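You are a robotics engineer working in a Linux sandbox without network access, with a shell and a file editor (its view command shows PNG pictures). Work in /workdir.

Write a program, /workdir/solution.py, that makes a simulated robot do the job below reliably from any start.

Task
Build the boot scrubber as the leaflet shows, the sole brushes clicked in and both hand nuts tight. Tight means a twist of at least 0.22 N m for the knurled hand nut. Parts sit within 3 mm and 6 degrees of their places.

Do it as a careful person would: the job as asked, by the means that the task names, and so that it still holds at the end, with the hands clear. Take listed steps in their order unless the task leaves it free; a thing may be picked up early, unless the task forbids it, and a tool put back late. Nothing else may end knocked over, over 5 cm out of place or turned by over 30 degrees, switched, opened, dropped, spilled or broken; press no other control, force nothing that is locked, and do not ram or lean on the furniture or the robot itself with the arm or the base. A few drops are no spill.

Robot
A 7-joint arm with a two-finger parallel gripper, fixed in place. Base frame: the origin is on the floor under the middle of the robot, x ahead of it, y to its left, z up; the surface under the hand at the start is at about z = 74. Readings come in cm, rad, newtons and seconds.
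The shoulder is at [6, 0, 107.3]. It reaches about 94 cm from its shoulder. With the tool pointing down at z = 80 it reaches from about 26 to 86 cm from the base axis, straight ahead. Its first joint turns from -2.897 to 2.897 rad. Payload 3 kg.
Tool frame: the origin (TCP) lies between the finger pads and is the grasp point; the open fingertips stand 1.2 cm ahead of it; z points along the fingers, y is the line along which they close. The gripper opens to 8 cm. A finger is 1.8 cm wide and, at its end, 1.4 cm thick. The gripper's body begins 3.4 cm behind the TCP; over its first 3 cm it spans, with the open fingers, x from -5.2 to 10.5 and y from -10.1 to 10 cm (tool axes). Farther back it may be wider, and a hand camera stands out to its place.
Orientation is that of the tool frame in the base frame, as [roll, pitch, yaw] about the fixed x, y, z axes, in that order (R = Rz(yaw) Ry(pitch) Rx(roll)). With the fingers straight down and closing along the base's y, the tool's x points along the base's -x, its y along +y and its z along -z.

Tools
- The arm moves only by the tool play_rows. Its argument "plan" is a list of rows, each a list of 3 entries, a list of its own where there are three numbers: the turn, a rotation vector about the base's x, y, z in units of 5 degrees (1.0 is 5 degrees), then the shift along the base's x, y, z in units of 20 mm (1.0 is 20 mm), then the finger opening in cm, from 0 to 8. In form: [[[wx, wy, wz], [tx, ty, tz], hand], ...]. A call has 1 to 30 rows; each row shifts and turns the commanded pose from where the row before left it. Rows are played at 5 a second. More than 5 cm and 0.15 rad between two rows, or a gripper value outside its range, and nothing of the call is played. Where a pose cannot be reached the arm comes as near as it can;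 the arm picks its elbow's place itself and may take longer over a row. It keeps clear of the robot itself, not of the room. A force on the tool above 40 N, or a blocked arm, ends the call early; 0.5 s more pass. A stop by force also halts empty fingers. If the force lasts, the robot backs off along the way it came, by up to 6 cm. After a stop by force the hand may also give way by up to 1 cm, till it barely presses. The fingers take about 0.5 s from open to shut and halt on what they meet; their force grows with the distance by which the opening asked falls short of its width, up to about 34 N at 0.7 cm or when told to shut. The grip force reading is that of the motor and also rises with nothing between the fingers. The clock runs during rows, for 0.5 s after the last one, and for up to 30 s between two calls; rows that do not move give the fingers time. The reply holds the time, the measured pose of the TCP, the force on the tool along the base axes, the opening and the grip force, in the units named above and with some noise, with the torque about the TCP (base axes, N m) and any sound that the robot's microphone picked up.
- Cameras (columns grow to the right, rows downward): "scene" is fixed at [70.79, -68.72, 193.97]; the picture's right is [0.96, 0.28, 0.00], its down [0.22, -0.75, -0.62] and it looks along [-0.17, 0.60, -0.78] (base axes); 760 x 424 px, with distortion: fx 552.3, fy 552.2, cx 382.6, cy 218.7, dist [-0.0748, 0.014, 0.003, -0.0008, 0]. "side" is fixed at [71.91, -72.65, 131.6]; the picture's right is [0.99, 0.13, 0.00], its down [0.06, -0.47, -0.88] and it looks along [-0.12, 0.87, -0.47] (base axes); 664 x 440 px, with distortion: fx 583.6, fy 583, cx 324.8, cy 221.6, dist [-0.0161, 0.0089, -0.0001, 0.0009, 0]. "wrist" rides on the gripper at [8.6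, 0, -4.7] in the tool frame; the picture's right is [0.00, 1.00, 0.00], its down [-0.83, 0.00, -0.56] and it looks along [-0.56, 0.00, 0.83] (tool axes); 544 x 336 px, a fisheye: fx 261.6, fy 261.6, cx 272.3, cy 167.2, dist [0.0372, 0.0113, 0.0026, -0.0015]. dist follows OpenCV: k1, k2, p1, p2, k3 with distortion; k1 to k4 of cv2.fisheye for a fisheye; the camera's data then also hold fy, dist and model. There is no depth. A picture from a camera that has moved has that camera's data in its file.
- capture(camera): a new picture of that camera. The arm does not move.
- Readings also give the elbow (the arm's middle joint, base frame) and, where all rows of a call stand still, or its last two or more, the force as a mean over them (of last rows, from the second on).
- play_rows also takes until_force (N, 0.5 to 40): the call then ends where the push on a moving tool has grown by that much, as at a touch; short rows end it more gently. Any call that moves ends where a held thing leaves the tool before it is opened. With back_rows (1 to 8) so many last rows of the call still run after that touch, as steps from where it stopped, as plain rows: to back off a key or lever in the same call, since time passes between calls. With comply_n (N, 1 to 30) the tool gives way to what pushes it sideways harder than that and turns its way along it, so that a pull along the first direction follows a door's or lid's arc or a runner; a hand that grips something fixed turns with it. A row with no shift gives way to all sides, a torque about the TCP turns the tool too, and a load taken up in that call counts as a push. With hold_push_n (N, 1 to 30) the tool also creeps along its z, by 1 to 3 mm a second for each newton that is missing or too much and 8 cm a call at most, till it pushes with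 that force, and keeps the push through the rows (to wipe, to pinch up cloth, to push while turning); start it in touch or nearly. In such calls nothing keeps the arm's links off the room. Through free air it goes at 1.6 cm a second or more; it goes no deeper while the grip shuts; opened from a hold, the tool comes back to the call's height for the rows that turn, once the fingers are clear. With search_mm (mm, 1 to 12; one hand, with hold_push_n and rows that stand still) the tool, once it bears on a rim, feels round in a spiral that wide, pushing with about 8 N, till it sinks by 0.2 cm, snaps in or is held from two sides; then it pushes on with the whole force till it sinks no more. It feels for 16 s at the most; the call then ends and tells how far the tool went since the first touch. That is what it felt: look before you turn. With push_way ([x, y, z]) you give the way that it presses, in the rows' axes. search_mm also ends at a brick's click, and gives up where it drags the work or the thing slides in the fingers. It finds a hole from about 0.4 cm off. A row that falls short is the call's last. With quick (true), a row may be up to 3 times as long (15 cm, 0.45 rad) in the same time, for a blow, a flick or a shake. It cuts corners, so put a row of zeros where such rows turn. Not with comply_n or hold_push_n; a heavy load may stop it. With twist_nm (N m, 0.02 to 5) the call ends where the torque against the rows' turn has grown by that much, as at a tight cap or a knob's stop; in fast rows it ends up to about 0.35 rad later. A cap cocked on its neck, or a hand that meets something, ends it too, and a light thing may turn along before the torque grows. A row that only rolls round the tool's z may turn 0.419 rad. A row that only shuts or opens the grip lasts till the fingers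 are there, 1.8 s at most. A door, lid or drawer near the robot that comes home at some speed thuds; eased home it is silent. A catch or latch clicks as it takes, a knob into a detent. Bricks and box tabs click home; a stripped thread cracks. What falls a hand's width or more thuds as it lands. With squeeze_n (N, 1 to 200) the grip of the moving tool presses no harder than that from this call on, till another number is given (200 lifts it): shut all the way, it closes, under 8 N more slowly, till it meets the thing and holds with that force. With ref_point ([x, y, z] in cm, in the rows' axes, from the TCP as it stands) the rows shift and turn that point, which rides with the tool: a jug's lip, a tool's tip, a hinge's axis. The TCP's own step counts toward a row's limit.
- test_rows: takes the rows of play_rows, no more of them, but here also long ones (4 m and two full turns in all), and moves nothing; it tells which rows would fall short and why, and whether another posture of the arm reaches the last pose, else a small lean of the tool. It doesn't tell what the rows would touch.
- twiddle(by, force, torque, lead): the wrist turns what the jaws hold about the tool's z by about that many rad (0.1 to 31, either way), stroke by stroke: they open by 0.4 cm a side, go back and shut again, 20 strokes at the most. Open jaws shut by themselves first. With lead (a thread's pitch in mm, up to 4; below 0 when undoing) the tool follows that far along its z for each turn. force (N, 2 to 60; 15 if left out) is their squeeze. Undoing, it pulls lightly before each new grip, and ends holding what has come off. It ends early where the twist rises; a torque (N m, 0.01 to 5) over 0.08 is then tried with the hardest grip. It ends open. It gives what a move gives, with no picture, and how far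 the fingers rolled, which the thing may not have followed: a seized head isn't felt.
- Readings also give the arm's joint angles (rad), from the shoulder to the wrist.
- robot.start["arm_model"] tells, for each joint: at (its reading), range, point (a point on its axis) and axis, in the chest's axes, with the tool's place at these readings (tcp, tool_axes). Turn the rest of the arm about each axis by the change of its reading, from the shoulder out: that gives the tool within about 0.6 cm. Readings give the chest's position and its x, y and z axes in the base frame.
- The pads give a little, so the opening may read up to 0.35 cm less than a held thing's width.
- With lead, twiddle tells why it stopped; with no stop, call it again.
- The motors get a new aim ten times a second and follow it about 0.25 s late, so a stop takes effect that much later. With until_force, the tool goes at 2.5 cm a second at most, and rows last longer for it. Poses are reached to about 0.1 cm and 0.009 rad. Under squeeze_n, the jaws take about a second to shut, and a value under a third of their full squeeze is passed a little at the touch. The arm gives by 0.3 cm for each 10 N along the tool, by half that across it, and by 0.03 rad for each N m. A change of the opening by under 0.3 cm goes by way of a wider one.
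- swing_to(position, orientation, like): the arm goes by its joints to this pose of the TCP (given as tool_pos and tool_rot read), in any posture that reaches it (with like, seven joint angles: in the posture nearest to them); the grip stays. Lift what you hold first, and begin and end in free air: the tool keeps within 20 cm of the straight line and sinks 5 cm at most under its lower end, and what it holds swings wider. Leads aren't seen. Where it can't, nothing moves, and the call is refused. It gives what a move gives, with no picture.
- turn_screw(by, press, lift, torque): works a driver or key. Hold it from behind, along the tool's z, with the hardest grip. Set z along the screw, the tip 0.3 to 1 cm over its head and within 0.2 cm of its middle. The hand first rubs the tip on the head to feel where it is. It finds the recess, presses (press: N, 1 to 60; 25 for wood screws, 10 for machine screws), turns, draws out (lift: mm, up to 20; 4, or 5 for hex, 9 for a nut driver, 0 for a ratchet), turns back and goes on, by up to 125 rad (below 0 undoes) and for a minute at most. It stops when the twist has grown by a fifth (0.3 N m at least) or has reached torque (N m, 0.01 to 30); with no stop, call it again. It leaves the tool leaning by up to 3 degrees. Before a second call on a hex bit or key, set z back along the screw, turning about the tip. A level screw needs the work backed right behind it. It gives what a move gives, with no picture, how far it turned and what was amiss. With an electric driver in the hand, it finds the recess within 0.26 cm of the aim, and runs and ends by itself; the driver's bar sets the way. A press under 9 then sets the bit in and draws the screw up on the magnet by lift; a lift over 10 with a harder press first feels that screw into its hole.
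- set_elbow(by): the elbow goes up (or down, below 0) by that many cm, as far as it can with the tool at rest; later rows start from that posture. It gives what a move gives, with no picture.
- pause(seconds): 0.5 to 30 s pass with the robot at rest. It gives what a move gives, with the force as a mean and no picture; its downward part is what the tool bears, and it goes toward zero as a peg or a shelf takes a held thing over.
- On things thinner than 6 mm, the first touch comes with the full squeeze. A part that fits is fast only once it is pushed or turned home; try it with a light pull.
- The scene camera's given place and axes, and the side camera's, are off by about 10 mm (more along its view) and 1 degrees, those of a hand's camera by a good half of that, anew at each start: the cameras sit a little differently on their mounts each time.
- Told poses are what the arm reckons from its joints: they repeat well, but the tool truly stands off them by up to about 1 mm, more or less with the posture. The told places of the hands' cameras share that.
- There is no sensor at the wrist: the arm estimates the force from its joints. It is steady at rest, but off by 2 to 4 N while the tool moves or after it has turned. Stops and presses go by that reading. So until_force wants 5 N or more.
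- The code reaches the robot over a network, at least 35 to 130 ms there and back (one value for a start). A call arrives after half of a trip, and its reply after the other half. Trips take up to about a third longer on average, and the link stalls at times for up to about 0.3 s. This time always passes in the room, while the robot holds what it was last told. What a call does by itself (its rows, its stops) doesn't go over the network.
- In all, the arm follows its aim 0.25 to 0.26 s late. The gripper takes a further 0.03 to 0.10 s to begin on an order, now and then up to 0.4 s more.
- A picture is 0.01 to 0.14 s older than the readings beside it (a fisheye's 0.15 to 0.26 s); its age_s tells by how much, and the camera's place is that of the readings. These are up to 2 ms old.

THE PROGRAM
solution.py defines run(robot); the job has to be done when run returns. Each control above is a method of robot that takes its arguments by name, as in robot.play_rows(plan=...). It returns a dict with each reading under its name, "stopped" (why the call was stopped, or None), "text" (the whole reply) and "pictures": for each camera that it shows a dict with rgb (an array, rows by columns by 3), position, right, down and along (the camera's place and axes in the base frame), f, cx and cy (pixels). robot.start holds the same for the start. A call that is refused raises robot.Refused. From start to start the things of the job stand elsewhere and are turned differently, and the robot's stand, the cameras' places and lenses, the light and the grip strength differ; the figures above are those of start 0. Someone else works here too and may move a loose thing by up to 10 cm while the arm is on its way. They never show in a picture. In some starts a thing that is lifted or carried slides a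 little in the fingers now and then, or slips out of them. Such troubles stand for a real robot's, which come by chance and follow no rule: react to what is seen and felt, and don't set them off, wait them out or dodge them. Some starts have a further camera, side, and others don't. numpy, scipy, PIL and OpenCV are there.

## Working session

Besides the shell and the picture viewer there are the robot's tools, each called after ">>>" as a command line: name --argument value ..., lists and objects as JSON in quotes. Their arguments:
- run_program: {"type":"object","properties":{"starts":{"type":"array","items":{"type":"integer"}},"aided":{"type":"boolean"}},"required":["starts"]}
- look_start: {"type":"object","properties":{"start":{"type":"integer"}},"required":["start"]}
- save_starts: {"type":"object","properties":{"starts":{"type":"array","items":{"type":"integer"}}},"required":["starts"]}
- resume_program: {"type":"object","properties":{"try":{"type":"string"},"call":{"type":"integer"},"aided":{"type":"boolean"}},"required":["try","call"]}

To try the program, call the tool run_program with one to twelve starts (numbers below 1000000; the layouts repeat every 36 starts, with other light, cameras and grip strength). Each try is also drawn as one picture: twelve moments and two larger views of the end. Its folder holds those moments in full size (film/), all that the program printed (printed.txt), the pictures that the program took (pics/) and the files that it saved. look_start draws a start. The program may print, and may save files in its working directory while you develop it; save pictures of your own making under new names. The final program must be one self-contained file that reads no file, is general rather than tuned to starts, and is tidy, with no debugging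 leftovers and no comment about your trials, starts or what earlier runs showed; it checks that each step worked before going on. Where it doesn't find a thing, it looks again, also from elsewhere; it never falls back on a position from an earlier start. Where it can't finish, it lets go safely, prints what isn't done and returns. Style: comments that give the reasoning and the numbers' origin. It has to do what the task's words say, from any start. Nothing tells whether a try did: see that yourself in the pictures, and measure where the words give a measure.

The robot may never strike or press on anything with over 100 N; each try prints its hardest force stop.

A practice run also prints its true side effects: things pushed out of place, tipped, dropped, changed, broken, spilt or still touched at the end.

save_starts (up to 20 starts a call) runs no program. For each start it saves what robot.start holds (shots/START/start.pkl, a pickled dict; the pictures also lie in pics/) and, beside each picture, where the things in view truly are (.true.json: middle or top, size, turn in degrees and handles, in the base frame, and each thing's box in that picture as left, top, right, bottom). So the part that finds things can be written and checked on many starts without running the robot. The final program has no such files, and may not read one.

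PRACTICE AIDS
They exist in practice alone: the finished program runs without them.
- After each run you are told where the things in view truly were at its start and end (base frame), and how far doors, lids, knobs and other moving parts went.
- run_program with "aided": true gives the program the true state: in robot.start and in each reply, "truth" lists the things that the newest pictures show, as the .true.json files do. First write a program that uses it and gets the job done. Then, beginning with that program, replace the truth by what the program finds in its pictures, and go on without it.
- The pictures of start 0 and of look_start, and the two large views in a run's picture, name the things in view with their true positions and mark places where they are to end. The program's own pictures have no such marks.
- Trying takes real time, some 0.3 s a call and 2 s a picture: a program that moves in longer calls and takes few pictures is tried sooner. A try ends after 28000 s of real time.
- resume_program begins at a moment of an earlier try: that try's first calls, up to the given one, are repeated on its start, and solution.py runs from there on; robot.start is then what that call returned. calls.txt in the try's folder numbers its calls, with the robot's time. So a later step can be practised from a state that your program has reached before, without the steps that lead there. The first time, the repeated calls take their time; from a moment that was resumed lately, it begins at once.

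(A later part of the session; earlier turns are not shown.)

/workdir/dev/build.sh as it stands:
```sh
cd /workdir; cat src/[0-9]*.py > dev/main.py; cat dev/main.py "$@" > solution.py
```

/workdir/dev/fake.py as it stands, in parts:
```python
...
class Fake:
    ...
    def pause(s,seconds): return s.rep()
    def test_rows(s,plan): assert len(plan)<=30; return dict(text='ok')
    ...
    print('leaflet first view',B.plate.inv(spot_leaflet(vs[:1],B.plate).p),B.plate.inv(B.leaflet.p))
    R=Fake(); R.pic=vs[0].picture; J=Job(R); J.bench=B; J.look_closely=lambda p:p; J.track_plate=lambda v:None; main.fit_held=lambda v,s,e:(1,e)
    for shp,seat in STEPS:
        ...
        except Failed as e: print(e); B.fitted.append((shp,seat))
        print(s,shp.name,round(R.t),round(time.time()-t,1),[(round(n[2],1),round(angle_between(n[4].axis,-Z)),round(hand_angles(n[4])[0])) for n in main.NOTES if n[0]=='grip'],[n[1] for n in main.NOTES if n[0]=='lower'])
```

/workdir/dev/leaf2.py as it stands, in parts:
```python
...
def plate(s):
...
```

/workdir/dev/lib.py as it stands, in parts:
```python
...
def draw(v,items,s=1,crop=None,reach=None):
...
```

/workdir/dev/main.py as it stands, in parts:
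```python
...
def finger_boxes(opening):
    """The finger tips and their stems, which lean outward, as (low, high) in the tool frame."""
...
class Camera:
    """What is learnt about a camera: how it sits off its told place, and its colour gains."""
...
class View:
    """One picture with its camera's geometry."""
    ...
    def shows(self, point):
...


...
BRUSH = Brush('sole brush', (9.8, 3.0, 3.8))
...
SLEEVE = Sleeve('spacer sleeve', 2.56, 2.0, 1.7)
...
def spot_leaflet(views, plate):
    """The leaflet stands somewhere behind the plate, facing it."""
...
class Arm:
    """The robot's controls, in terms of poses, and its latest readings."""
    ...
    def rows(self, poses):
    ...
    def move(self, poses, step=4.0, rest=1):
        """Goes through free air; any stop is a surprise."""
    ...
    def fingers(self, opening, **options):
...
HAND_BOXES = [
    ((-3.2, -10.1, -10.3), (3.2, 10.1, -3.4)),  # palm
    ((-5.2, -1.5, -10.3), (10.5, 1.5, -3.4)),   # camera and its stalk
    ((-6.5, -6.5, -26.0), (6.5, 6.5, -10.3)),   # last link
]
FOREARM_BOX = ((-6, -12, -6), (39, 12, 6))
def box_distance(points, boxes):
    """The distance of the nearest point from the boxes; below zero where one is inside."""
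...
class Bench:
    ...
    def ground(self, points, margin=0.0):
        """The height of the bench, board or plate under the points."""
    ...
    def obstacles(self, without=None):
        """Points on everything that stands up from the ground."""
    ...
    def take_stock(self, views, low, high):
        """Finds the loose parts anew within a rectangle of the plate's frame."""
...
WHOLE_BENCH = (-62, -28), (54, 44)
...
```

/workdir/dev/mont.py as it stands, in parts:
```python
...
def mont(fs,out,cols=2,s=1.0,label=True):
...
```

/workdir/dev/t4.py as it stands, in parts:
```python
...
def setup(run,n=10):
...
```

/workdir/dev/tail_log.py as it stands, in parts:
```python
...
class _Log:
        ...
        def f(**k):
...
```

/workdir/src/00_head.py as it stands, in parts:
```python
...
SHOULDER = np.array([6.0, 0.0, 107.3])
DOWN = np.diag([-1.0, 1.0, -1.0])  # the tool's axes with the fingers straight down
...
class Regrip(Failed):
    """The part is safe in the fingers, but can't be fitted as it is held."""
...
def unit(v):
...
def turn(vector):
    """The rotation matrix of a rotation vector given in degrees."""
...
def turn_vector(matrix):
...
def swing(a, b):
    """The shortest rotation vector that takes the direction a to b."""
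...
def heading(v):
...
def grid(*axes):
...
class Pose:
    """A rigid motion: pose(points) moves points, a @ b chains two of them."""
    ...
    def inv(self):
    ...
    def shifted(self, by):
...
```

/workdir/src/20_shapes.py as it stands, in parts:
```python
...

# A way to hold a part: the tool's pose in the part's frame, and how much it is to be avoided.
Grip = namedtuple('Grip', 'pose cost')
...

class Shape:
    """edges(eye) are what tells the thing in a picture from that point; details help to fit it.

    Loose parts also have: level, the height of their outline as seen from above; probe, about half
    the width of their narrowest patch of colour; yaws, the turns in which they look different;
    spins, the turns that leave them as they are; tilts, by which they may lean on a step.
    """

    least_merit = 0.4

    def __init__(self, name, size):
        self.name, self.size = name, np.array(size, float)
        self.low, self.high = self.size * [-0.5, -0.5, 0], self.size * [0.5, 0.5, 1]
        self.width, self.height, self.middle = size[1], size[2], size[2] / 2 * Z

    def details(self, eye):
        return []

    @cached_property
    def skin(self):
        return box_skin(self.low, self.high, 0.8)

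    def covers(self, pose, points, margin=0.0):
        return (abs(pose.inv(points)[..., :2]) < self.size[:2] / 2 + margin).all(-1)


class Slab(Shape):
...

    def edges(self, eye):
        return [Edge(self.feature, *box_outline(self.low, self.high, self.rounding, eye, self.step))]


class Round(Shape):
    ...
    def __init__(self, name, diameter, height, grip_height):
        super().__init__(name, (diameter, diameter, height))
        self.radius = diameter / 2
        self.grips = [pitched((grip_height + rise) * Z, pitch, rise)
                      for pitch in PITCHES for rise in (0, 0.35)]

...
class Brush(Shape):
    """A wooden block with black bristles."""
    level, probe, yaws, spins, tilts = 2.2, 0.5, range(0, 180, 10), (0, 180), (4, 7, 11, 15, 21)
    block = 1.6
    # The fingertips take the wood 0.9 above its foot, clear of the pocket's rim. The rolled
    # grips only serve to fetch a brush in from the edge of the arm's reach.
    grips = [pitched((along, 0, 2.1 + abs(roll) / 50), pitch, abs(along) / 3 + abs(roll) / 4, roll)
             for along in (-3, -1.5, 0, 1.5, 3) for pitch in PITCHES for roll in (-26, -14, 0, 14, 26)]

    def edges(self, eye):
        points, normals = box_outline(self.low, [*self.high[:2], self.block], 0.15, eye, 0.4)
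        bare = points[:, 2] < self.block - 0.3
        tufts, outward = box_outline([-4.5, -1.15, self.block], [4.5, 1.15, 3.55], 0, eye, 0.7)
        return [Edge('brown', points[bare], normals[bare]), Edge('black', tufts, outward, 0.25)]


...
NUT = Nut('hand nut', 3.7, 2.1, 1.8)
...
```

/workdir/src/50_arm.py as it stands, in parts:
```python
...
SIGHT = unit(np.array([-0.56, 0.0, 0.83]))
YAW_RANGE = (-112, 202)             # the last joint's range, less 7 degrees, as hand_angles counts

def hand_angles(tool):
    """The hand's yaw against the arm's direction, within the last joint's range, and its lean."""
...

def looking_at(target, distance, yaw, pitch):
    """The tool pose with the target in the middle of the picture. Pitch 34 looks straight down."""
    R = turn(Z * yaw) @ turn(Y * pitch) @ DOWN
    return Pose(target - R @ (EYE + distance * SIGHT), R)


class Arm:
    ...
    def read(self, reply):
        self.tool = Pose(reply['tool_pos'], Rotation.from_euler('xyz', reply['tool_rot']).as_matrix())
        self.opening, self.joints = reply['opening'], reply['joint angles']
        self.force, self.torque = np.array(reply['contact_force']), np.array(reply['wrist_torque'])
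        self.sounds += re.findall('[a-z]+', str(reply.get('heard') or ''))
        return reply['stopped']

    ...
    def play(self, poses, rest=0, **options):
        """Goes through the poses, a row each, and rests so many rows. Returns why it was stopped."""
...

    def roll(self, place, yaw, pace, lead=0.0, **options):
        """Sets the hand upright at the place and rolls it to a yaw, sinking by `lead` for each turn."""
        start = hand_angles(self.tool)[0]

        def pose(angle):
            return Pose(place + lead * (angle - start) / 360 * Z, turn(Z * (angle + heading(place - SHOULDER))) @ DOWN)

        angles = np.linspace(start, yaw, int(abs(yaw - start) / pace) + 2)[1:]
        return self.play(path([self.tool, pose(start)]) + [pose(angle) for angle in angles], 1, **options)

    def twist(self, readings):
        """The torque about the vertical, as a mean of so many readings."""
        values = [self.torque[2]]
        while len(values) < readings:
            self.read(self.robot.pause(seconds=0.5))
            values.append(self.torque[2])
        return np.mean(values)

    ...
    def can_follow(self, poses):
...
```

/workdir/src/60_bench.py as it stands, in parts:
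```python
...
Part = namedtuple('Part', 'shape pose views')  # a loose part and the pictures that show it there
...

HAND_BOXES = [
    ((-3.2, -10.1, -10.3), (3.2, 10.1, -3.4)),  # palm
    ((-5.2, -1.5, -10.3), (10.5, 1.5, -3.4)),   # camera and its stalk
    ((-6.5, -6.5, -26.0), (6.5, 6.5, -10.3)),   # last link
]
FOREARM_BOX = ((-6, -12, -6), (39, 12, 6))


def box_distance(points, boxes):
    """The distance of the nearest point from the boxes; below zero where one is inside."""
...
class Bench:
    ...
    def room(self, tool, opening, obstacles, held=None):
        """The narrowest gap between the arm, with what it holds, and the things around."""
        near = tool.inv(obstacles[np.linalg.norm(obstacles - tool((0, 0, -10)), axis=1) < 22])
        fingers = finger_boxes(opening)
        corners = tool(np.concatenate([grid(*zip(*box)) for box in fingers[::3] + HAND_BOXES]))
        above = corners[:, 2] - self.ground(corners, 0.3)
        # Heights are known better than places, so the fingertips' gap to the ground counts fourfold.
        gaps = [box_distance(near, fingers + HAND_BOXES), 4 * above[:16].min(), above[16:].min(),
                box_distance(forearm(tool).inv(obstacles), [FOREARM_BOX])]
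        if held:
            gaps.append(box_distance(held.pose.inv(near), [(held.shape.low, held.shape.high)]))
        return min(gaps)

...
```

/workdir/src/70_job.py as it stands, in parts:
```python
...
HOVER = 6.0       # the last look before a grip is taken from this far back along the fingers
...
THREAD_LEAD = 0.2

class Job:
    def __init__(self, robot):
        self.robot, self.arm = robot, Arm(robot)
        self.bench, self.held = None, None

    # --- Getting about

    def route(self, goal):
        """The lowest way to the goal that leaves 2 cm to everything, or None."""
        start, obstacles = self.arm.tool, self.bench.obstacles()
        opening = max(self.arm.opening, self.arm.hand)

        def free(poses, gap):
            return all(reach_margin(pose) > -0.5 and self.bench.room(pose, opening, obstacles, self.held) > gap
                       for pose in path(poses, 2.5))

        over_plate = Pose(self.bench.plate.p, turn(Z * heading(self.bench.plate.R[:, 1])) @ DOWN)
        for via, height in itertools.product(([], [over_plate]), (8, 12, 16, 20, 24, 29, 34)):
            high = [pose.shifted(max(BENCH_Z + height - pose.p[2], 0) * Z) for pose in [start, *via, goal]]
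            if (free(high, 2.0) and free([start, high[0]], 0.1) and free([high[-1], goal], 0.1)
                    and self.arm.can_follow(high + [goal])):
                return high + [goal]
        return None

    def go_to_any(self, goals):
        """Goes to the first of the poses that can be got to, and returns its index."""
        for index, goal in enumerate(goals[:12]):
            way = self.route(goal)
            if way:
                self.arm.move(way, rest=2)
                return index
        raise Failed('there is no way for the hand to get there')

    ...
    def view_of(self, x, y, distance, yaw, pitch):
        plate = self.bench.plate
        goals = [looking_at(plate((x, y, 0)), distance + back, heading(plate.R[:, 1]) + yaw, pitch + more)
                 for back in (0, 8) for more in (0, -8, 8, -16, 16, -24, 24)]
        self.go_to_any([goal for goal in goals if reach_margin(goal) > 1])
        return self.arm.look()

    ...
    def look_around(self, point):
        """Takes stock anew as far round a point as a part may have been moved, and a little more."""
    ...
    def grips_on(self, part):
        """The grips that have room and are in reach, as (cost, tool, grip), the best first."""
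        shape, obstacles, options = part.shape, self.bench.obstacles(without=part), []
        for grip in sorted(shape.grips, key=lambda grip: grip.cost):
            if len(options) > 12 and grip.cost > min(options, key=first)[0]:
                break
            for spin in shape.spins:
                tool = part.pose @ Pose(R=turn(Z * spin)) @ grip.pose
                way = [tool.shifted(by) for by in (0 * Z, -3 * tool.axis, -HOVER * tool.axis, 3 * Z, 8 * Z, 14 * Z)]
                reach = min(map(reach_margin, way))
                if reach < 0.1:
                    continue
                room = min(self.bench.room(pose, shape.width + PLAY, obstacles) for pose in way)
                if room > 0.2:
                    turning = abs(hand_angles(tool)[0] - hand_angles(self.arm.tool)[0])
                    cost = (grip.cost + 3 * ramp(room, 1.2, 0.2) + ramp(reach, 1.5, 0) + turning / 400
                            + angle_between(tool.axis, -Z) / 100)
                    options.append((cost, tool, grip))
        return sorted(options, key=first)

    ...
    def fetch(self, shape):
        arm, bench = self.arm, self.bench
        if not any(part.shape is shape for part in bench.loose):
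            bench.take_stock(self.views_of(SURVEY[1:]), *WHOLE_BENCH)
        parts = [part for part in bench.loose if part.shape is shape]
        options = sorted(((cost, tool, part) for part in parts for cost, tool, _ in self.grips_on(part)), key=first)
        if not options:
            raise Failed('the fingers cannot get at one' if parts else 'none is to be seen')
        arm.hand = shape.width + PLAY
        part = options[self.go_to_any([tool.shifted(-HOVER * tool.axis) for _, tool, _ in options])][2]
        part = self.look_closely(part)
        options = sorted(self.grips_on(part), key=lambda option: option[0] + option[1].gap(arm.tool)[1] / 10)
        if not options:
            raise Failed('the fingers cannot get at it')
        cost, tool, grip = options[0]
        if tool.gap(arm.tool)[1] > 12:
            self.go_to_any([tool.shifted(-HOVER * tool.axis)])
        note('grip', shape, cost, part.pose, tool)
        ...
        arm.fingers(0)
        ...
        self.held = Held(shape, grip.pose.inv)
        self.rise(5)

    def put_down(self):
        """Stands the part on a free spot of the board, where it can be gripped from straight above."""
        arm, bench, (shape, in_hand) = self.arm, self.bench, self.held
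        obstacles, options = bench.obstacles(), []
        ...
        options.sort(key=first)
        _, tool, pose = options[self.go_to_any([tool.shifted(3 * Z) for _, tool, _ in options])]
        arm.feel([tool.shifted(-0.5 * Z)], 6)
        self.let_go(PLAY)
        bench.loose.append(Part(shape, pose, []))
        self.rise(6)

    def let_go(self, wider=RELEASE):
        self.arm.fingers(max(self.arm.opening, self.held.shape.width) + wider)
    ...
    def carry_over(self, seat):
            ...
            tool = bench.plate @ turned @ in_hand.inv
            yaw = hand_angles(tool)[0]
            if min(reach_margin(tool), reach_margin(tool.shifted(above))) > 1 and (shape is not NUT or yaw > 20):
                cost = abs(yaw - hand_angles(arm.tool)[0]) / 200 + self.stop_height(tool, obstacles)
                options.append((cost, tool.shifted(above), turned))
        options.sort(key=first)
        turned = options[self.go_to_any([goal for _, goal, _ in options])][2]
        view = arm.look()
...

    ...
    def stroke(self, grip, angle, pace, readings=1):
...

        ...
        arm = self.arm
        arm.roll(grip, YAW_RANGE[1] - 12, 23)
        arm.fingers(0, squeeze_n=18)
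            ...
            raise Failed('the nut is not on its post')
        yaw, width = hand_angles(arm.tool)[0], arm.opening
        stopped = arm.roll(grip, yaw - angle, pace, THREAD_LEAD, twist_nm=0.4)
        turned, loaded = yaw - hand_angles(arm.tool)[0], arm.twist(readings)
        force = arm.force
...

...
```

```bash
cd /workdir; python3 - <<'EOF'
s=open('src/50_arm.py').read()
a=s.index("YAW_RANGE ="); b=s.index("def looking_at")
s=s[:a]+'''ROLL_RANGE = (-209, 119)            # of the last joint


def posture(tool):
    """A guess at the arm's posture, elbow up: the forearm's frame, and the last joint's angle.

    By the arm's model the links are 32.7 and 39.3 long, and the forearm's axis is bent by 12
    degrees. The last joint sits 8.8 beyond the wrist and 20.7 behind the TCP.
    """
    joint = tool.p - 20.7 * tool.axis
    onward = unit(joint - SHOULDER)
    wrist = joint - 8.8 * unit(onward - (onward @ tool.axis) * tool.axis)
    distance, back = np.linalg.norm(SHOULDER - wrist), unit(SHOULDER - wrist)
    side = unit(np.cross(back, Z))
    rise = np.degrees(np.arccos(np.clip((distance ** 2 + 39.3 ** 2 - 32.7 ** 2) / (2 * 39.3 * distance), -1, 1)))
    along, bent = turn(np.outer([rise, 0.8 * (rise + 12)], side)) @ back
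    roll = (heading(-bent @ tool.R * [-1, 1, 1]) + 225) % 360 - 225
    return Pose(wrist, np.column_stack([along, side, np.cross(along, side)])), roll


def wrist_roll(tool):
    return posture(tool)[1]


def reach_margin(tool):
    """What is to spare of the elbow's range, which keeps the wrist 20.5 to 71.9 from the shoulder,
    or of the last joint's, in tens of degrees. This sorts out poses; test_rows has the last word.
    """
    forearm, roll = posture(tool)
    distance = np.linalg.norm(forearm.p - SHOULDER)
    return min(distance - 20.5, 71.9 - distance, (roll - ROLL_RANGE[0]) / 10, (ROLL_RANGE[1] - roll) / 10)


def lean_and_yaw(tool):
    """The tool's turn as a lean about x and y and a yaw, counted the way the last joint is wound."""
    lean = swing(-Z, tool.axis)
    roughly = heading(tool.p - SHOULDER) - wrist_roll(tool)
    return lean + Z * (roughly + (heading(-(turn(-lean) @ tool.R)[:, 0]) - roughly + 180) % 360 - 180)


def path(poses, step=4.0, angle=7.5):
    """Small steps through the poses, the first left out, never turning past the last joint's stop."""
    steps = []
    for a, b in zip(poses, poses[1:]):
        start, end = lean_and_yaw(a), lean_and_yaw(b)
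        count = max(np.linalg.norm(b.p - a.p) / step, np.linalg.norm(end - start) / angle)
        for t in np.linspace(0, 1, int(np.ceil(count - 1e-6)) + 1)[1:]:
            turns = start + t * (end - start)
            steps.append(Pose(a.p + t * (b.p - a.p), turn(turns * [1, 1, 0]) @ turn(turns * Z) @ DOWN))
    return steps


'''+s[b:]
a=s.index("    def roll("); b=s.index("    def twist(")
s=s[:a]+'''    def roll(self, place, by, pace, lead=0.0, **options):
        """Sets the hand upright at the place and rolls it clockwise, sinking by `lead` for each turn."""
        upright = turn(swing(self.tool.axis, -Z)) @ self.tool.R
        poses = [Pose(place - lead * angle / 360 * Z, turn(-angle * Z) @ upright)
                 for angle in np.linspace(0, by, int(abs(by) / pace) + 2)]
        return self.play(path([self.tool, poses[0]]) + poses[1:], 1, **options)

'''+s[b:]
s=s.replace("self.opening, self.joints = reply['opening'], reply['joint angles']","self.opening, self.rolled = reply['opening'], np.degrees(reply['joint angles'][6])")
open('src/50_arm.py','w').write(s)

s=open('src/60_bench.py').read()
s=s.replace("forearm(tool).inv","posture(tool)[0].inv")
open('src/60_bench.py','w').write(s)

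s=open('src/20_shapes.py').read()
a=s.index("# A way to hold"); b=s.index("class Shape:")
s=s[:a]+'''# A way to hold a part: the tool's pose in the part's frame, how much it is to be avoided, and
# whether the pads lie flat on the part.
Grip = namedtuple('Grip', 'pose cost square')
PITCHES = (-20, -10, 0, 10, 20, 30, 38, 46)  # about the closing line; above 0 the camera goes up


def pitched(place, pitch, cost=0.0, roll=0, skew=0):
    """A camera that hangs low sees little of the part's top, so that way costs twice as much."""
    pose = Pose(place, turn(Z * skew) @ turn(X * roll) @ turn(Y * pitch) @ DOWN)
    square = roll == skew == 0
    return Grip(pose, cost + max(pitch, -2 * pitch) / 20 + 3 * (not square) + (abs(roll) + abs(skew)) / 10, square)


'''+s[b:]
a=s.index("    # The fingertips take the wood"); b=s.index("    def edges",a)
s=s[:a]+'''    # The fingertips take the wood 0.9 above its foot, clear of the pocket's rim. The rolled and
    # skewed grips only serve to fetch a brush in from the edge of the arm's reach.
    grips = [pitched((along, 0, 2.1 + rise), pitch, abs(along) / 3 + 2 * rise, roll, skew)
             for along in (-3, -1.5, 0, 1.5, 3) for rise in (0, 0.4, 0.9) for pitch in PITCHES
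             for roll, skew in ((0, 0), (-14, 0), (14, 0), (-26, 0), (26, 0), (0, -20), (0, 20))]

'''+s[b:]
open('src/20_shapes.py','w').write(s)

s=open('src/70_job.py').read()
s=s.replace("if len(options) > 12 and grip.cost > min(options, key=first)[0]:","if options and grip.cost > min(options, key=first)[0] + 1.5 / len(options):")
s=s.replace("abs(hand_angles(tool)[0] - hand_angles(self.arm.tool)[0])","abs(wrist_roll(tool) - self.arm.rolled)")
s=s.replace("""            yaw = hand_angles(tool)[0]
            if min(reach_margin(tool), reach_margin(tool.shifted(above))) > 1 and (shape is not NUT or yaw > 20):
                cost = abs(yaw - hand_angles(arm.tool)[0]) / 200""","""            roll = wrist_roll(tool)
            if min(reach_margin(tool), reach_margin(tool.shifted(above))) > 1 and (shape is not NUT or roll < -20):
                cost = abs(roll - arm.rolled) / 200""")
s=s.replace("arm.roll(grip, YAW_RANGE[1] - 12, 23)","arm.roll(grip, ROLL_RANGE[0] + 15 - arm.rolled, 23)")
s=s.replace("""        yaw, width = hand_angles(arm.tool)[0], arm.opening
        stopped = arm.roll(grip, yaw - angle, pace, THREAD_LEAD, twist_nm=0.4)
        turned, loaded = yaw - hand_angles(arm.tool)[0], arm.twist(readings)""","""        start, width = arm.rolled, arm.opening
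        stopped = arm.roll(grip, angle, pace, THREAD_LEAD, twist_nm=0.4)
        turned, loaded = arm.rolled - start, arm.twist(readings)""")
s=s.replace("def route(self, goal):","def route(self, goal, *onward):").replace("self.arm.can_follow(high + [goal])","self.arm.can_follow([*high, goal, *onward])")
s=s.replace("""        for index, goal in enumerate(goals[:12]):
            way = self.route(goal)""","""        for index, poses in enumerate(goals[:12]):
            way = self.route(*poses)""")
s=s.replace("self.go_to_any([goal for goal in goals if","self.go_to_any([[goal] for goal in goals if")
s=s.replace("self.go_to_any([tool.shifted(-HOVER * tool.axis) for _, tool, _ in options])","self.go_to_any([approach(tool) for _, tool, _ in options])")
s=s.replace("self.go_to_any([tool.shifted(-HOVER * tool.axis)])","self.go_to_any([approach(tool)])")
s=s.replace("self.go_to_any([tool.shifted(3 * Z) for","self.go_to_any([[tool.shifted(3 * Z), tool] for")
s=s.replace("self.go_to_any([goal for _, goal, _ in options])","self.go_to_any([[goal, goal.shifted(-above)] for _, goal, _ in options])")
s=s.replace("""class Job:""",'''def approach(tool):
    """The poses of a pick: back along the fingers, at the grip, and lifted."""
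    return [tool.shifted(-HOVER * tool.axis), tool, tool.shifted(5 * Z)]


class Job:''')
s=s.replace("""        self.rise(5)

""","""        self.rise(5)
        if not grip.square:
            raise Regrip('it could only be reached askew')

""")
s=s.replace("""        bench.loose.append(Part(shape, pose, []))
        self.rise(6)
""","""        self.rise(6)
        self.look_around(pose.p)
""")
open('src/70_job.py','w').write(s)
s=open('dev/fake.py').read()
s=s.replace("round(hand_angles(n[4])[0])","round(wrist_roll(n[4]))").replace("[0]*7","[np.radians(wrist_roll(s.T))]*7").replace("J.look_closely=","J.look_around=lambda p:B.loose.append(Part(shp,Pose(p),[])); J.look_closely=")
open('dev/fake.py','w').write(s)
EOF
sh dev/build.sh dev/tail_log.py; cd dev; python3 -c "
from lib import *
for y in(0,90,-90,180): print(wrist_roll(Pose([50,0,80],turn(Z*y)@DOWN)),end=' ')"; python3 fake.py 011_start{9,23,27,12} | grep -v "(0\.[0-4], [0-9], -\?[0-9]*)\] \[" 
```

```text
0.0 -90.0 90.0 -180.0 leaflet first view [-6.33 33.41 12.67] [-6.44 33.33 12.76]
The sole brush is gripped anew: it is held too slanted to pass between its neighbours.
9 sole brush 91 1.8 [(1.6, 18, -138), (0.5, 0, -132)] [0.25]
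The sole brush is gripped anew: it is held too slanted to pass between its neighbours.
9 spacer sleeve 162 3.4 [(1.0, 10, 95)] [5.75]
9 spacer sleeve 181 2.4 [(0.9, 10, -11)] [5.75]
9 hand nut 375 1.8 [(0.6, 10, -82)] [0.7000000000000004]
leaflet first view [-0.03 32.71 12.29] [-0.31 32.43 12.69]
23 sole brush 46 2.4 [(0.5, 0, 91)] [0.25]
The sole brush is gripped anew: it could only be reached askew.
23 spacer sleeve 147 2.8 [(1.4, 10, -5)] [6.0]
23 red ring 186 1.7 [(0.6, 7, -116)] [3.75]
leaflet first view [-0.   33.8  12.31] [ 4.42 32.84 12.7 ]
27 sole brush 74 1.2 [(1.0, 4, -48)] [0.25]
27 sole brush 101 1.4 [(2.1, 10, 39)] [0.25]
The hand nut is gripped anew: it is held too slanted to be turned.
Trouble with the hand nut: the fingers cannot get at one.
27 mud bar 365 0.2 [(0.5, 0, -115)] [-0.4]
leaflet first view [-2.09 33.01 12.25] [-2.4  32.56 12.78]
12 sole brush 75 1.1 [(0.6, 8, -86)] [0.25]
12 sole brush 99 1.4 [(2.4, 0, -142)] [0.25]
Trouble with the spacer sleeve: the fingers cannot get at one.
12 yellow ring 247 1.8 [(1.7, 22, 3)] [0.25]
```

```bash
cd /workdir/dev; cat > t7.py <<'EOF'
from fake import *
def parts_room(B,tool,opening,obstacles):
    near=tool.inv(obstacles); fingers=finger_boxes(opening)
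    corners=tool(np.concatenate([grid(*zip(*box)) for box in fingers[::3]+HAND_BOXES])); above=corners[:,2]-B.ground(corners,.3)
    return np.array([box_distance(near,fingers)]+[box_distance(near,[b]) for b in HAND_BOXES]+[4*above[:16].min(),above[16:].min(),box_distance(posture(tool)[0].inv(obstacles),[FOREARM_BOX])])
def explain(B,p):
    O=B.obstacles(p); out=[]
    for g in p.shape.grips:
        for spin in p.shape.spins:
            tool=p.pose@Pose(R=turn(Z*spin))@g.pose; way=[tool.shifted(by) for by in (0*Z,-6*tool.axis,3*Z,8*Z,14*Z)]; r=np.array([reach_margin(t) for t in way])
            if r[0]>0:
                rm=np.min([parts_room(B,t,p.shape.width+1.6,O) for t in way],0); out.append((-min(rm.min(),r.min()),spin,g.pose.p[2],turn_vector(g.pose.R@DOWN).round(),r,round(wrist_roll(tool)),rm))
    print(p.shape.name,p.pose.p,B.plate.inv(p.pose.p),len(out))
    for o in sorted(out,key=first)[:5]: print(*o[1:])
if __name__=='__main__':
  for run,shp,f in(('011_start12',SLEEVE,max),('011_start27',NUT,min)):
    s,vs,B=setup(run); B.leaflet=spot_leaflet(vs[:10],B.plate); B.take_stock(vs[:10],*WHOLE_BENCH)
    p=f([p for p in B.loose if p.shape is shp],key=lambda p:np.linalg.norm(p.pose.p-SHOULDER)); B.loose=[q for q in B.loose if q.shape is not BRUSH]
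    explain(B,p)
EOF
python3 t7.py
```

```text
spacer sleeve [ 79.27 -37.35  73.99] [26.44 33.55 -0.6 ] 98
300 1.7 [ 0. 46.  0.] [2.32 4.66 3.03 3.96 3.65] 76 [ 3.52 -0.42  3.43  4.92  0.83  0.32  3.27]
300 2.05 [ 0. 46.  0.] [2.41 4.64 3.1  3.99 3.63] 76 [ 3.52 -0.43  3.45  5.06  2.23  0.67  3.44]
300 2.05 [ 0. 38.  0.] [2.09 3.65 2.72 3.07 2.75] 86 [ 3.36 -0.73  2.7   3.63  2.16  1.53  3.07]
300 1.7 [ 0. 38.  0.] [2.01 3.67 2.66 3.08 2.77] 85 [ 3.36 -0.73  2.75  3.52  0.76  1.18  2.92]
300 1.7 [ 0. 30.  0.] [1.5  2.62 2.07 2.16 1.91] 95 [ 3.22 -0.88  2.06  2.06  0.8   2.04  2.28]
hand nut [27.13 -8.75 73.99] [ 22.65 -18.4   -0.58] 111
45 2.15 [ 0. 20.  0.] [2.53 2.97 1.56 0.79 1.39] 7 [ 0.51 -0.53  0.1   4.57  0.6   2.99 14.18]
30 2.15 [ 0. 20.  0.] [1.9  2.09 0.87 0.02 0.58] 11 [-0.02 -0.55  0.94  4.56  0.59  2.99 14.01]
60 2.15 [ 0. 20.  0.] [2.84 3.4  1.9  1.17 1.79] 2 [ 1.84 -0.57 -0.48  4.56  2.99  3.   14.1 ]
60 1.8 [ 0. 20.  0.] [2.98 3.45 1.99 1.18 1.71] 2 [ 1.77 -0.69 -0.6   4.21  1.59  2.65 13.89]
105 2.15 [ 0. 20.  0.] [ 1.8   1.95  0.76 -0.1   0.44] -11 [ 2.15 -0.59 -0.76  5.36  2.98  3.   14.19]
```

```bash
cd /workdir; grep -h "in reach\|fall short" runs/0*/printed.txt | sed -E "s/\{'stopped': None, 'text': //; s/', '(every|would).*//" | cut -c1-200 | grep -v "^\(84\|88\|92\|96\) "
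```

```text
(no output)
```

```bash
cd /workdir; cat > dev/tail_x.py <<'EOF'
def run(robot):
    arm=Arm(robot); arm.move([Pose([40,-8,100],DOWN)])
    for z in(76,82,88,94):
        o=[]
        for r in(30,28,26,24,22,20):
            a=turn(-22*Z); T=Pose([*(SHOULDER+a@(r,0,0))[:2],z],a@DOWN)
            o.append((r,round(reach_margin(T),1),arm.can_follow([T])))
        print(z,*[f'{a}:{b}:{int(c)}' for a,b,c in o])
    print(robot.test_rows(plan=arm.rows([T]))['text'])
    for r in(28,25,22.8):
        T=Pose([*(SHOULDER+a@(r,0,0))[:2],88],a@DOWN); print(arm.play(path([arm.tool,T]),2),(arm.tool.p-T.p).round(2)); d=robot.pause(seconds=.5); print(d['joint angles'],d['elbow'],d['clock'])
EOF
sh dev/build.sh dev/tail_x.py
```

```text
(no output)
```

>>> run_program --starts '[27]' --aided true

```text
start 27: the program ran to its end; ended at 13 s after 33 calls; force stops 0; side effects: none; picture: runs/012_start27/film.png
truly, at the start (base frame, cm): spacer sleeve middle [64.4, 2.3, 75.0], turned -95.0 degrees; bristle ring middle [30.0, 54.9, 75.5], turned -71.0 degrees; bristle ring middle [53.6, 32.3, 75.8], turned 90.0 degrees; bristle ring middle [42.0, 57.9, 75.2], turned 52.0 degrees; spacer sleeve middle [42.3, -9.1, 75.6], turned 50.0 degrees; bristle ring middle [64.3, 37.1, 75.2], turned -10.0 degrees; bristle ring middle [47.1, 46.6, 75.8], turned 62.0 degrees; bristle ring middle [31.4, 42.0, 75.8], turned -108.0 degrees; mud bar middle [33.0, -13.0, 76.8], turned -90.0 degrees; sole brush middle [59.6, -18.5, 76.5], turned -86.0 degrees; sole brush middle [51.5, -20.8, 76.5], turned -118.0 degrees; sole brush middle [40.0, -28.2, 75.9], turned 4.0 degrees; sole brush middle [38.9, -18.0, 76.5], turned -90.0 degrees; knurled hand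 nut middle [61.9, -8.5, 75.6], turned -143.0 degrees; knurled hand nut middle [27.1, -8.7, 75.0], turned -93.0 degrees; boot scrubber plate middle [45.5, 14.0, 80.3], turned -90.0 degrees
truly, at the end (base frame, cm): spacer sleeve middle [64.4, 2.3, 75.0], turned -95.0 degrees; bristle ring middle [30.0, 54.9, 75.5], turned -71.0 degrees; bristle ring middle [53.6, 32.3, 75.8], turned 90.0 degrees; bristle ring middle [42.0, 57.9, 75.2], turned 52.0 degrees; spacer sleeve middle [42.3, -9.1, 75.6], turned 50.0 degrees; bristle ring middle [64.3, 37.1, 75.2], turned -10.0 degrees; bristle ring middle [47.1, 46.6, 75.8], turned 62.0 degrees; bristle ring middle [31.4, 42.0, 75.8], turned -108.0 degrees; mud bar middle [33.0, -13.0, 76.8], turned -90.0 degrees; sole brush middle [59.6, -18.5, 76.5], turned -86.0 degrees; sole brush middle [51.5, -20.8, 76.5], turned -118.0 degrees; sole brush middle [40.0, -28.2, 75.9], turned 4.0 degrees; sole brush middle [38.9, -18.0, 76.5], turned -90.0 degrees; knurled hand nut middle [61.9, -8.5, 75.6], turned -143.0 degrees; knurled hand nut middle [27.1, -8.7, 75.0], turned -93.0 degrees; boot scrubber plate middle [45.5, 14.0, 80.3], turned -90.0 degrees
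76 30:3.2:1 28:1.4:1 26:-0.3:1 24:-2.0:1 22:-3.6:1 20:-5.1:0
82 30:1.2:1 28:-0.8:1 26:-2.7:1 24:-4.6:0 22:-6.5:0 20:-8.4:0
88 30:0.7:1 28:-1.2:1 26:-3.2:1 24:-5.2:0 22:-7.2:0 20:-9.2:0
94 30:2.0:1 28:0.1:1 26:-1.8:1 24:-3.6:0 22:-5.4:0 20:-7.1:0
would fall short: row 1 (row 1: the arm would meet the robot's body; short by 5.1 cm and 0.122 rad; no clear posture reaches the last pose from here; it does with the tool turned by [0.105, 0.244, 0.0] rad about the base axes)
None [-0.03  0.03 -0.02]
[0.375, -0.628, -1.054, 3.033, -0.941, 0.684, 0.616] [-5.59, -12.32, 135.29] 9.3
None [ 2.57 -1.   -0.02]
[0.403, -0.668, -1.096, 3.033, -0.988, 0.721, 0.646] [-6.41, -13.3, 134.42] 11.2
None [ 4.61 -1.84 -0.02]
[0.403, -0.668, -1.096, 3.033, -0.988, 0.721, 0.646] [-6.41, -13.3, 134.42] 13.2
```

```bash
cd /workdir/dev; cat > t9.py <<'EOF'
from lib import *
C=[]
for s in range(40):
    d=cam.start(s); T=Pose(d['tool_pos'],Rotation.from_euler('xyz',d['tool_rot']).as_matrix())
    v=View(d['pictures']['side'],Camera()); c=T((0,0,-5))
    if v.shows(c) and v.shows(T((0,0,-14))): C.append((np.linalg.norm(c-v.pose.p),s,v,T))
ims=[]
for dist,s,v,T in sorted(C,key=first)[:8]:
    ims.append(draw(v,[],crop=(T((0,0,-5)),14*583/dist,400)))
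mont(ims,'a',4)
EOF
python3 t9.py
```

```text
(no output)
```

View /workdir/view/a.png

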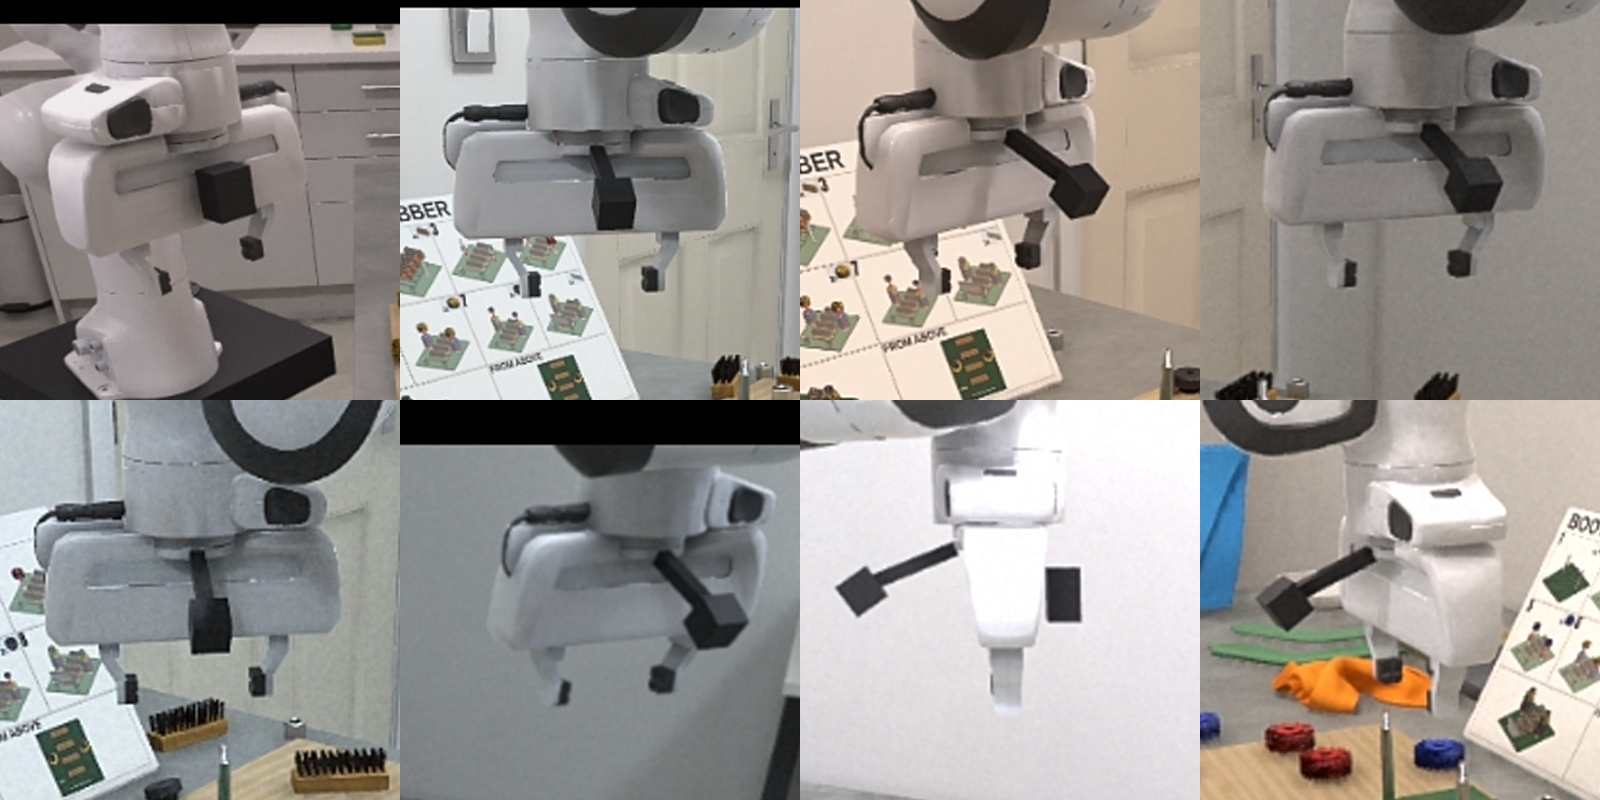

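```bash
cd /workdir; python3 - <<'EOF'
s=open('src/60_bench.py').read()
a=s.index("HAND_BOXES = ["); b=s.index("FOREARM_BOX")
s=s[:a]+'''HAND_BOXES = [
    ((-2.4, -10.1, -6.0), (2.4, 10.1, -3.4)),   # the palm, which widens toward the flange
    ((-3.1, -10.3, -10.3), (3.1, 10.3, -6.0)),
    ((-5.2, -1.6, -10.3), (7.0, 1.6, -5.0)),    # the camera's stalk, and the box opposite
    ((7.0, -1.6, -10.3), (12.0, 1.6, -3.4)),    # the camera
    ((-4.5, -9.8, -14.5), (4.5, 9.8, -10.3)),   # the last link with its handle and plug
    ((-5.5, -5.5, -28.0), (5.5, 5.5, -14.5)),
]
'''+s[b:]
open('src/60_bench.py','w').write(s)
s=open('src/20_shapes.py').read()
s=s.replace("""pitch, rise)
                      for pitch in PITCHES for rise in (0, 0.35)]""","""pitch, rise, roll)
                      for pitch in PITCHES for rise in (0, 0.3, 0.6) for roll in (0, -14, 14)]""")
open('src/20_shapes.py','w').write(s)
s=open('src/50_arm.py').read()
s=s.replace("20.5","20.0")
open('src/50_arm.py','w').write(s)
EOF
sh dev/build.sh dev/tail_log.py; cd dev; python3 fake.py 011_start{27,12} | grep -v "(0\.[0-4], [0-9], -\?[0-9]*)\] \["
```

```text
leaflet first view [-0.   33.8  12.31] [ 4.42 32.84 12.7 ]
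27 sole brush 74 1.3 [(1.0, 4, -48)] [0.25]
27 sole brush 101 1.6 [(2.1, 10, 39)] [0.25]
The hand nut is gripped anew: it is held too slanted to be turned.
The hand nut is gripped anew: it is held too slanted to be turned.
leaflet first view [-2.09 33.01 12.25] [-2.4  32.56 12.78]
12 sole brush 75 1.3 [(0.6, 8, -86)] [0.25]
12 sole brush 99 1.6 [(2.4, 0, -142)] [0.25]
The spacer sleeve is gripped anew: it could only be reached askew.
12 yellow ring 267 2.6 [(1.7, 22, 3)] [0.25]
```

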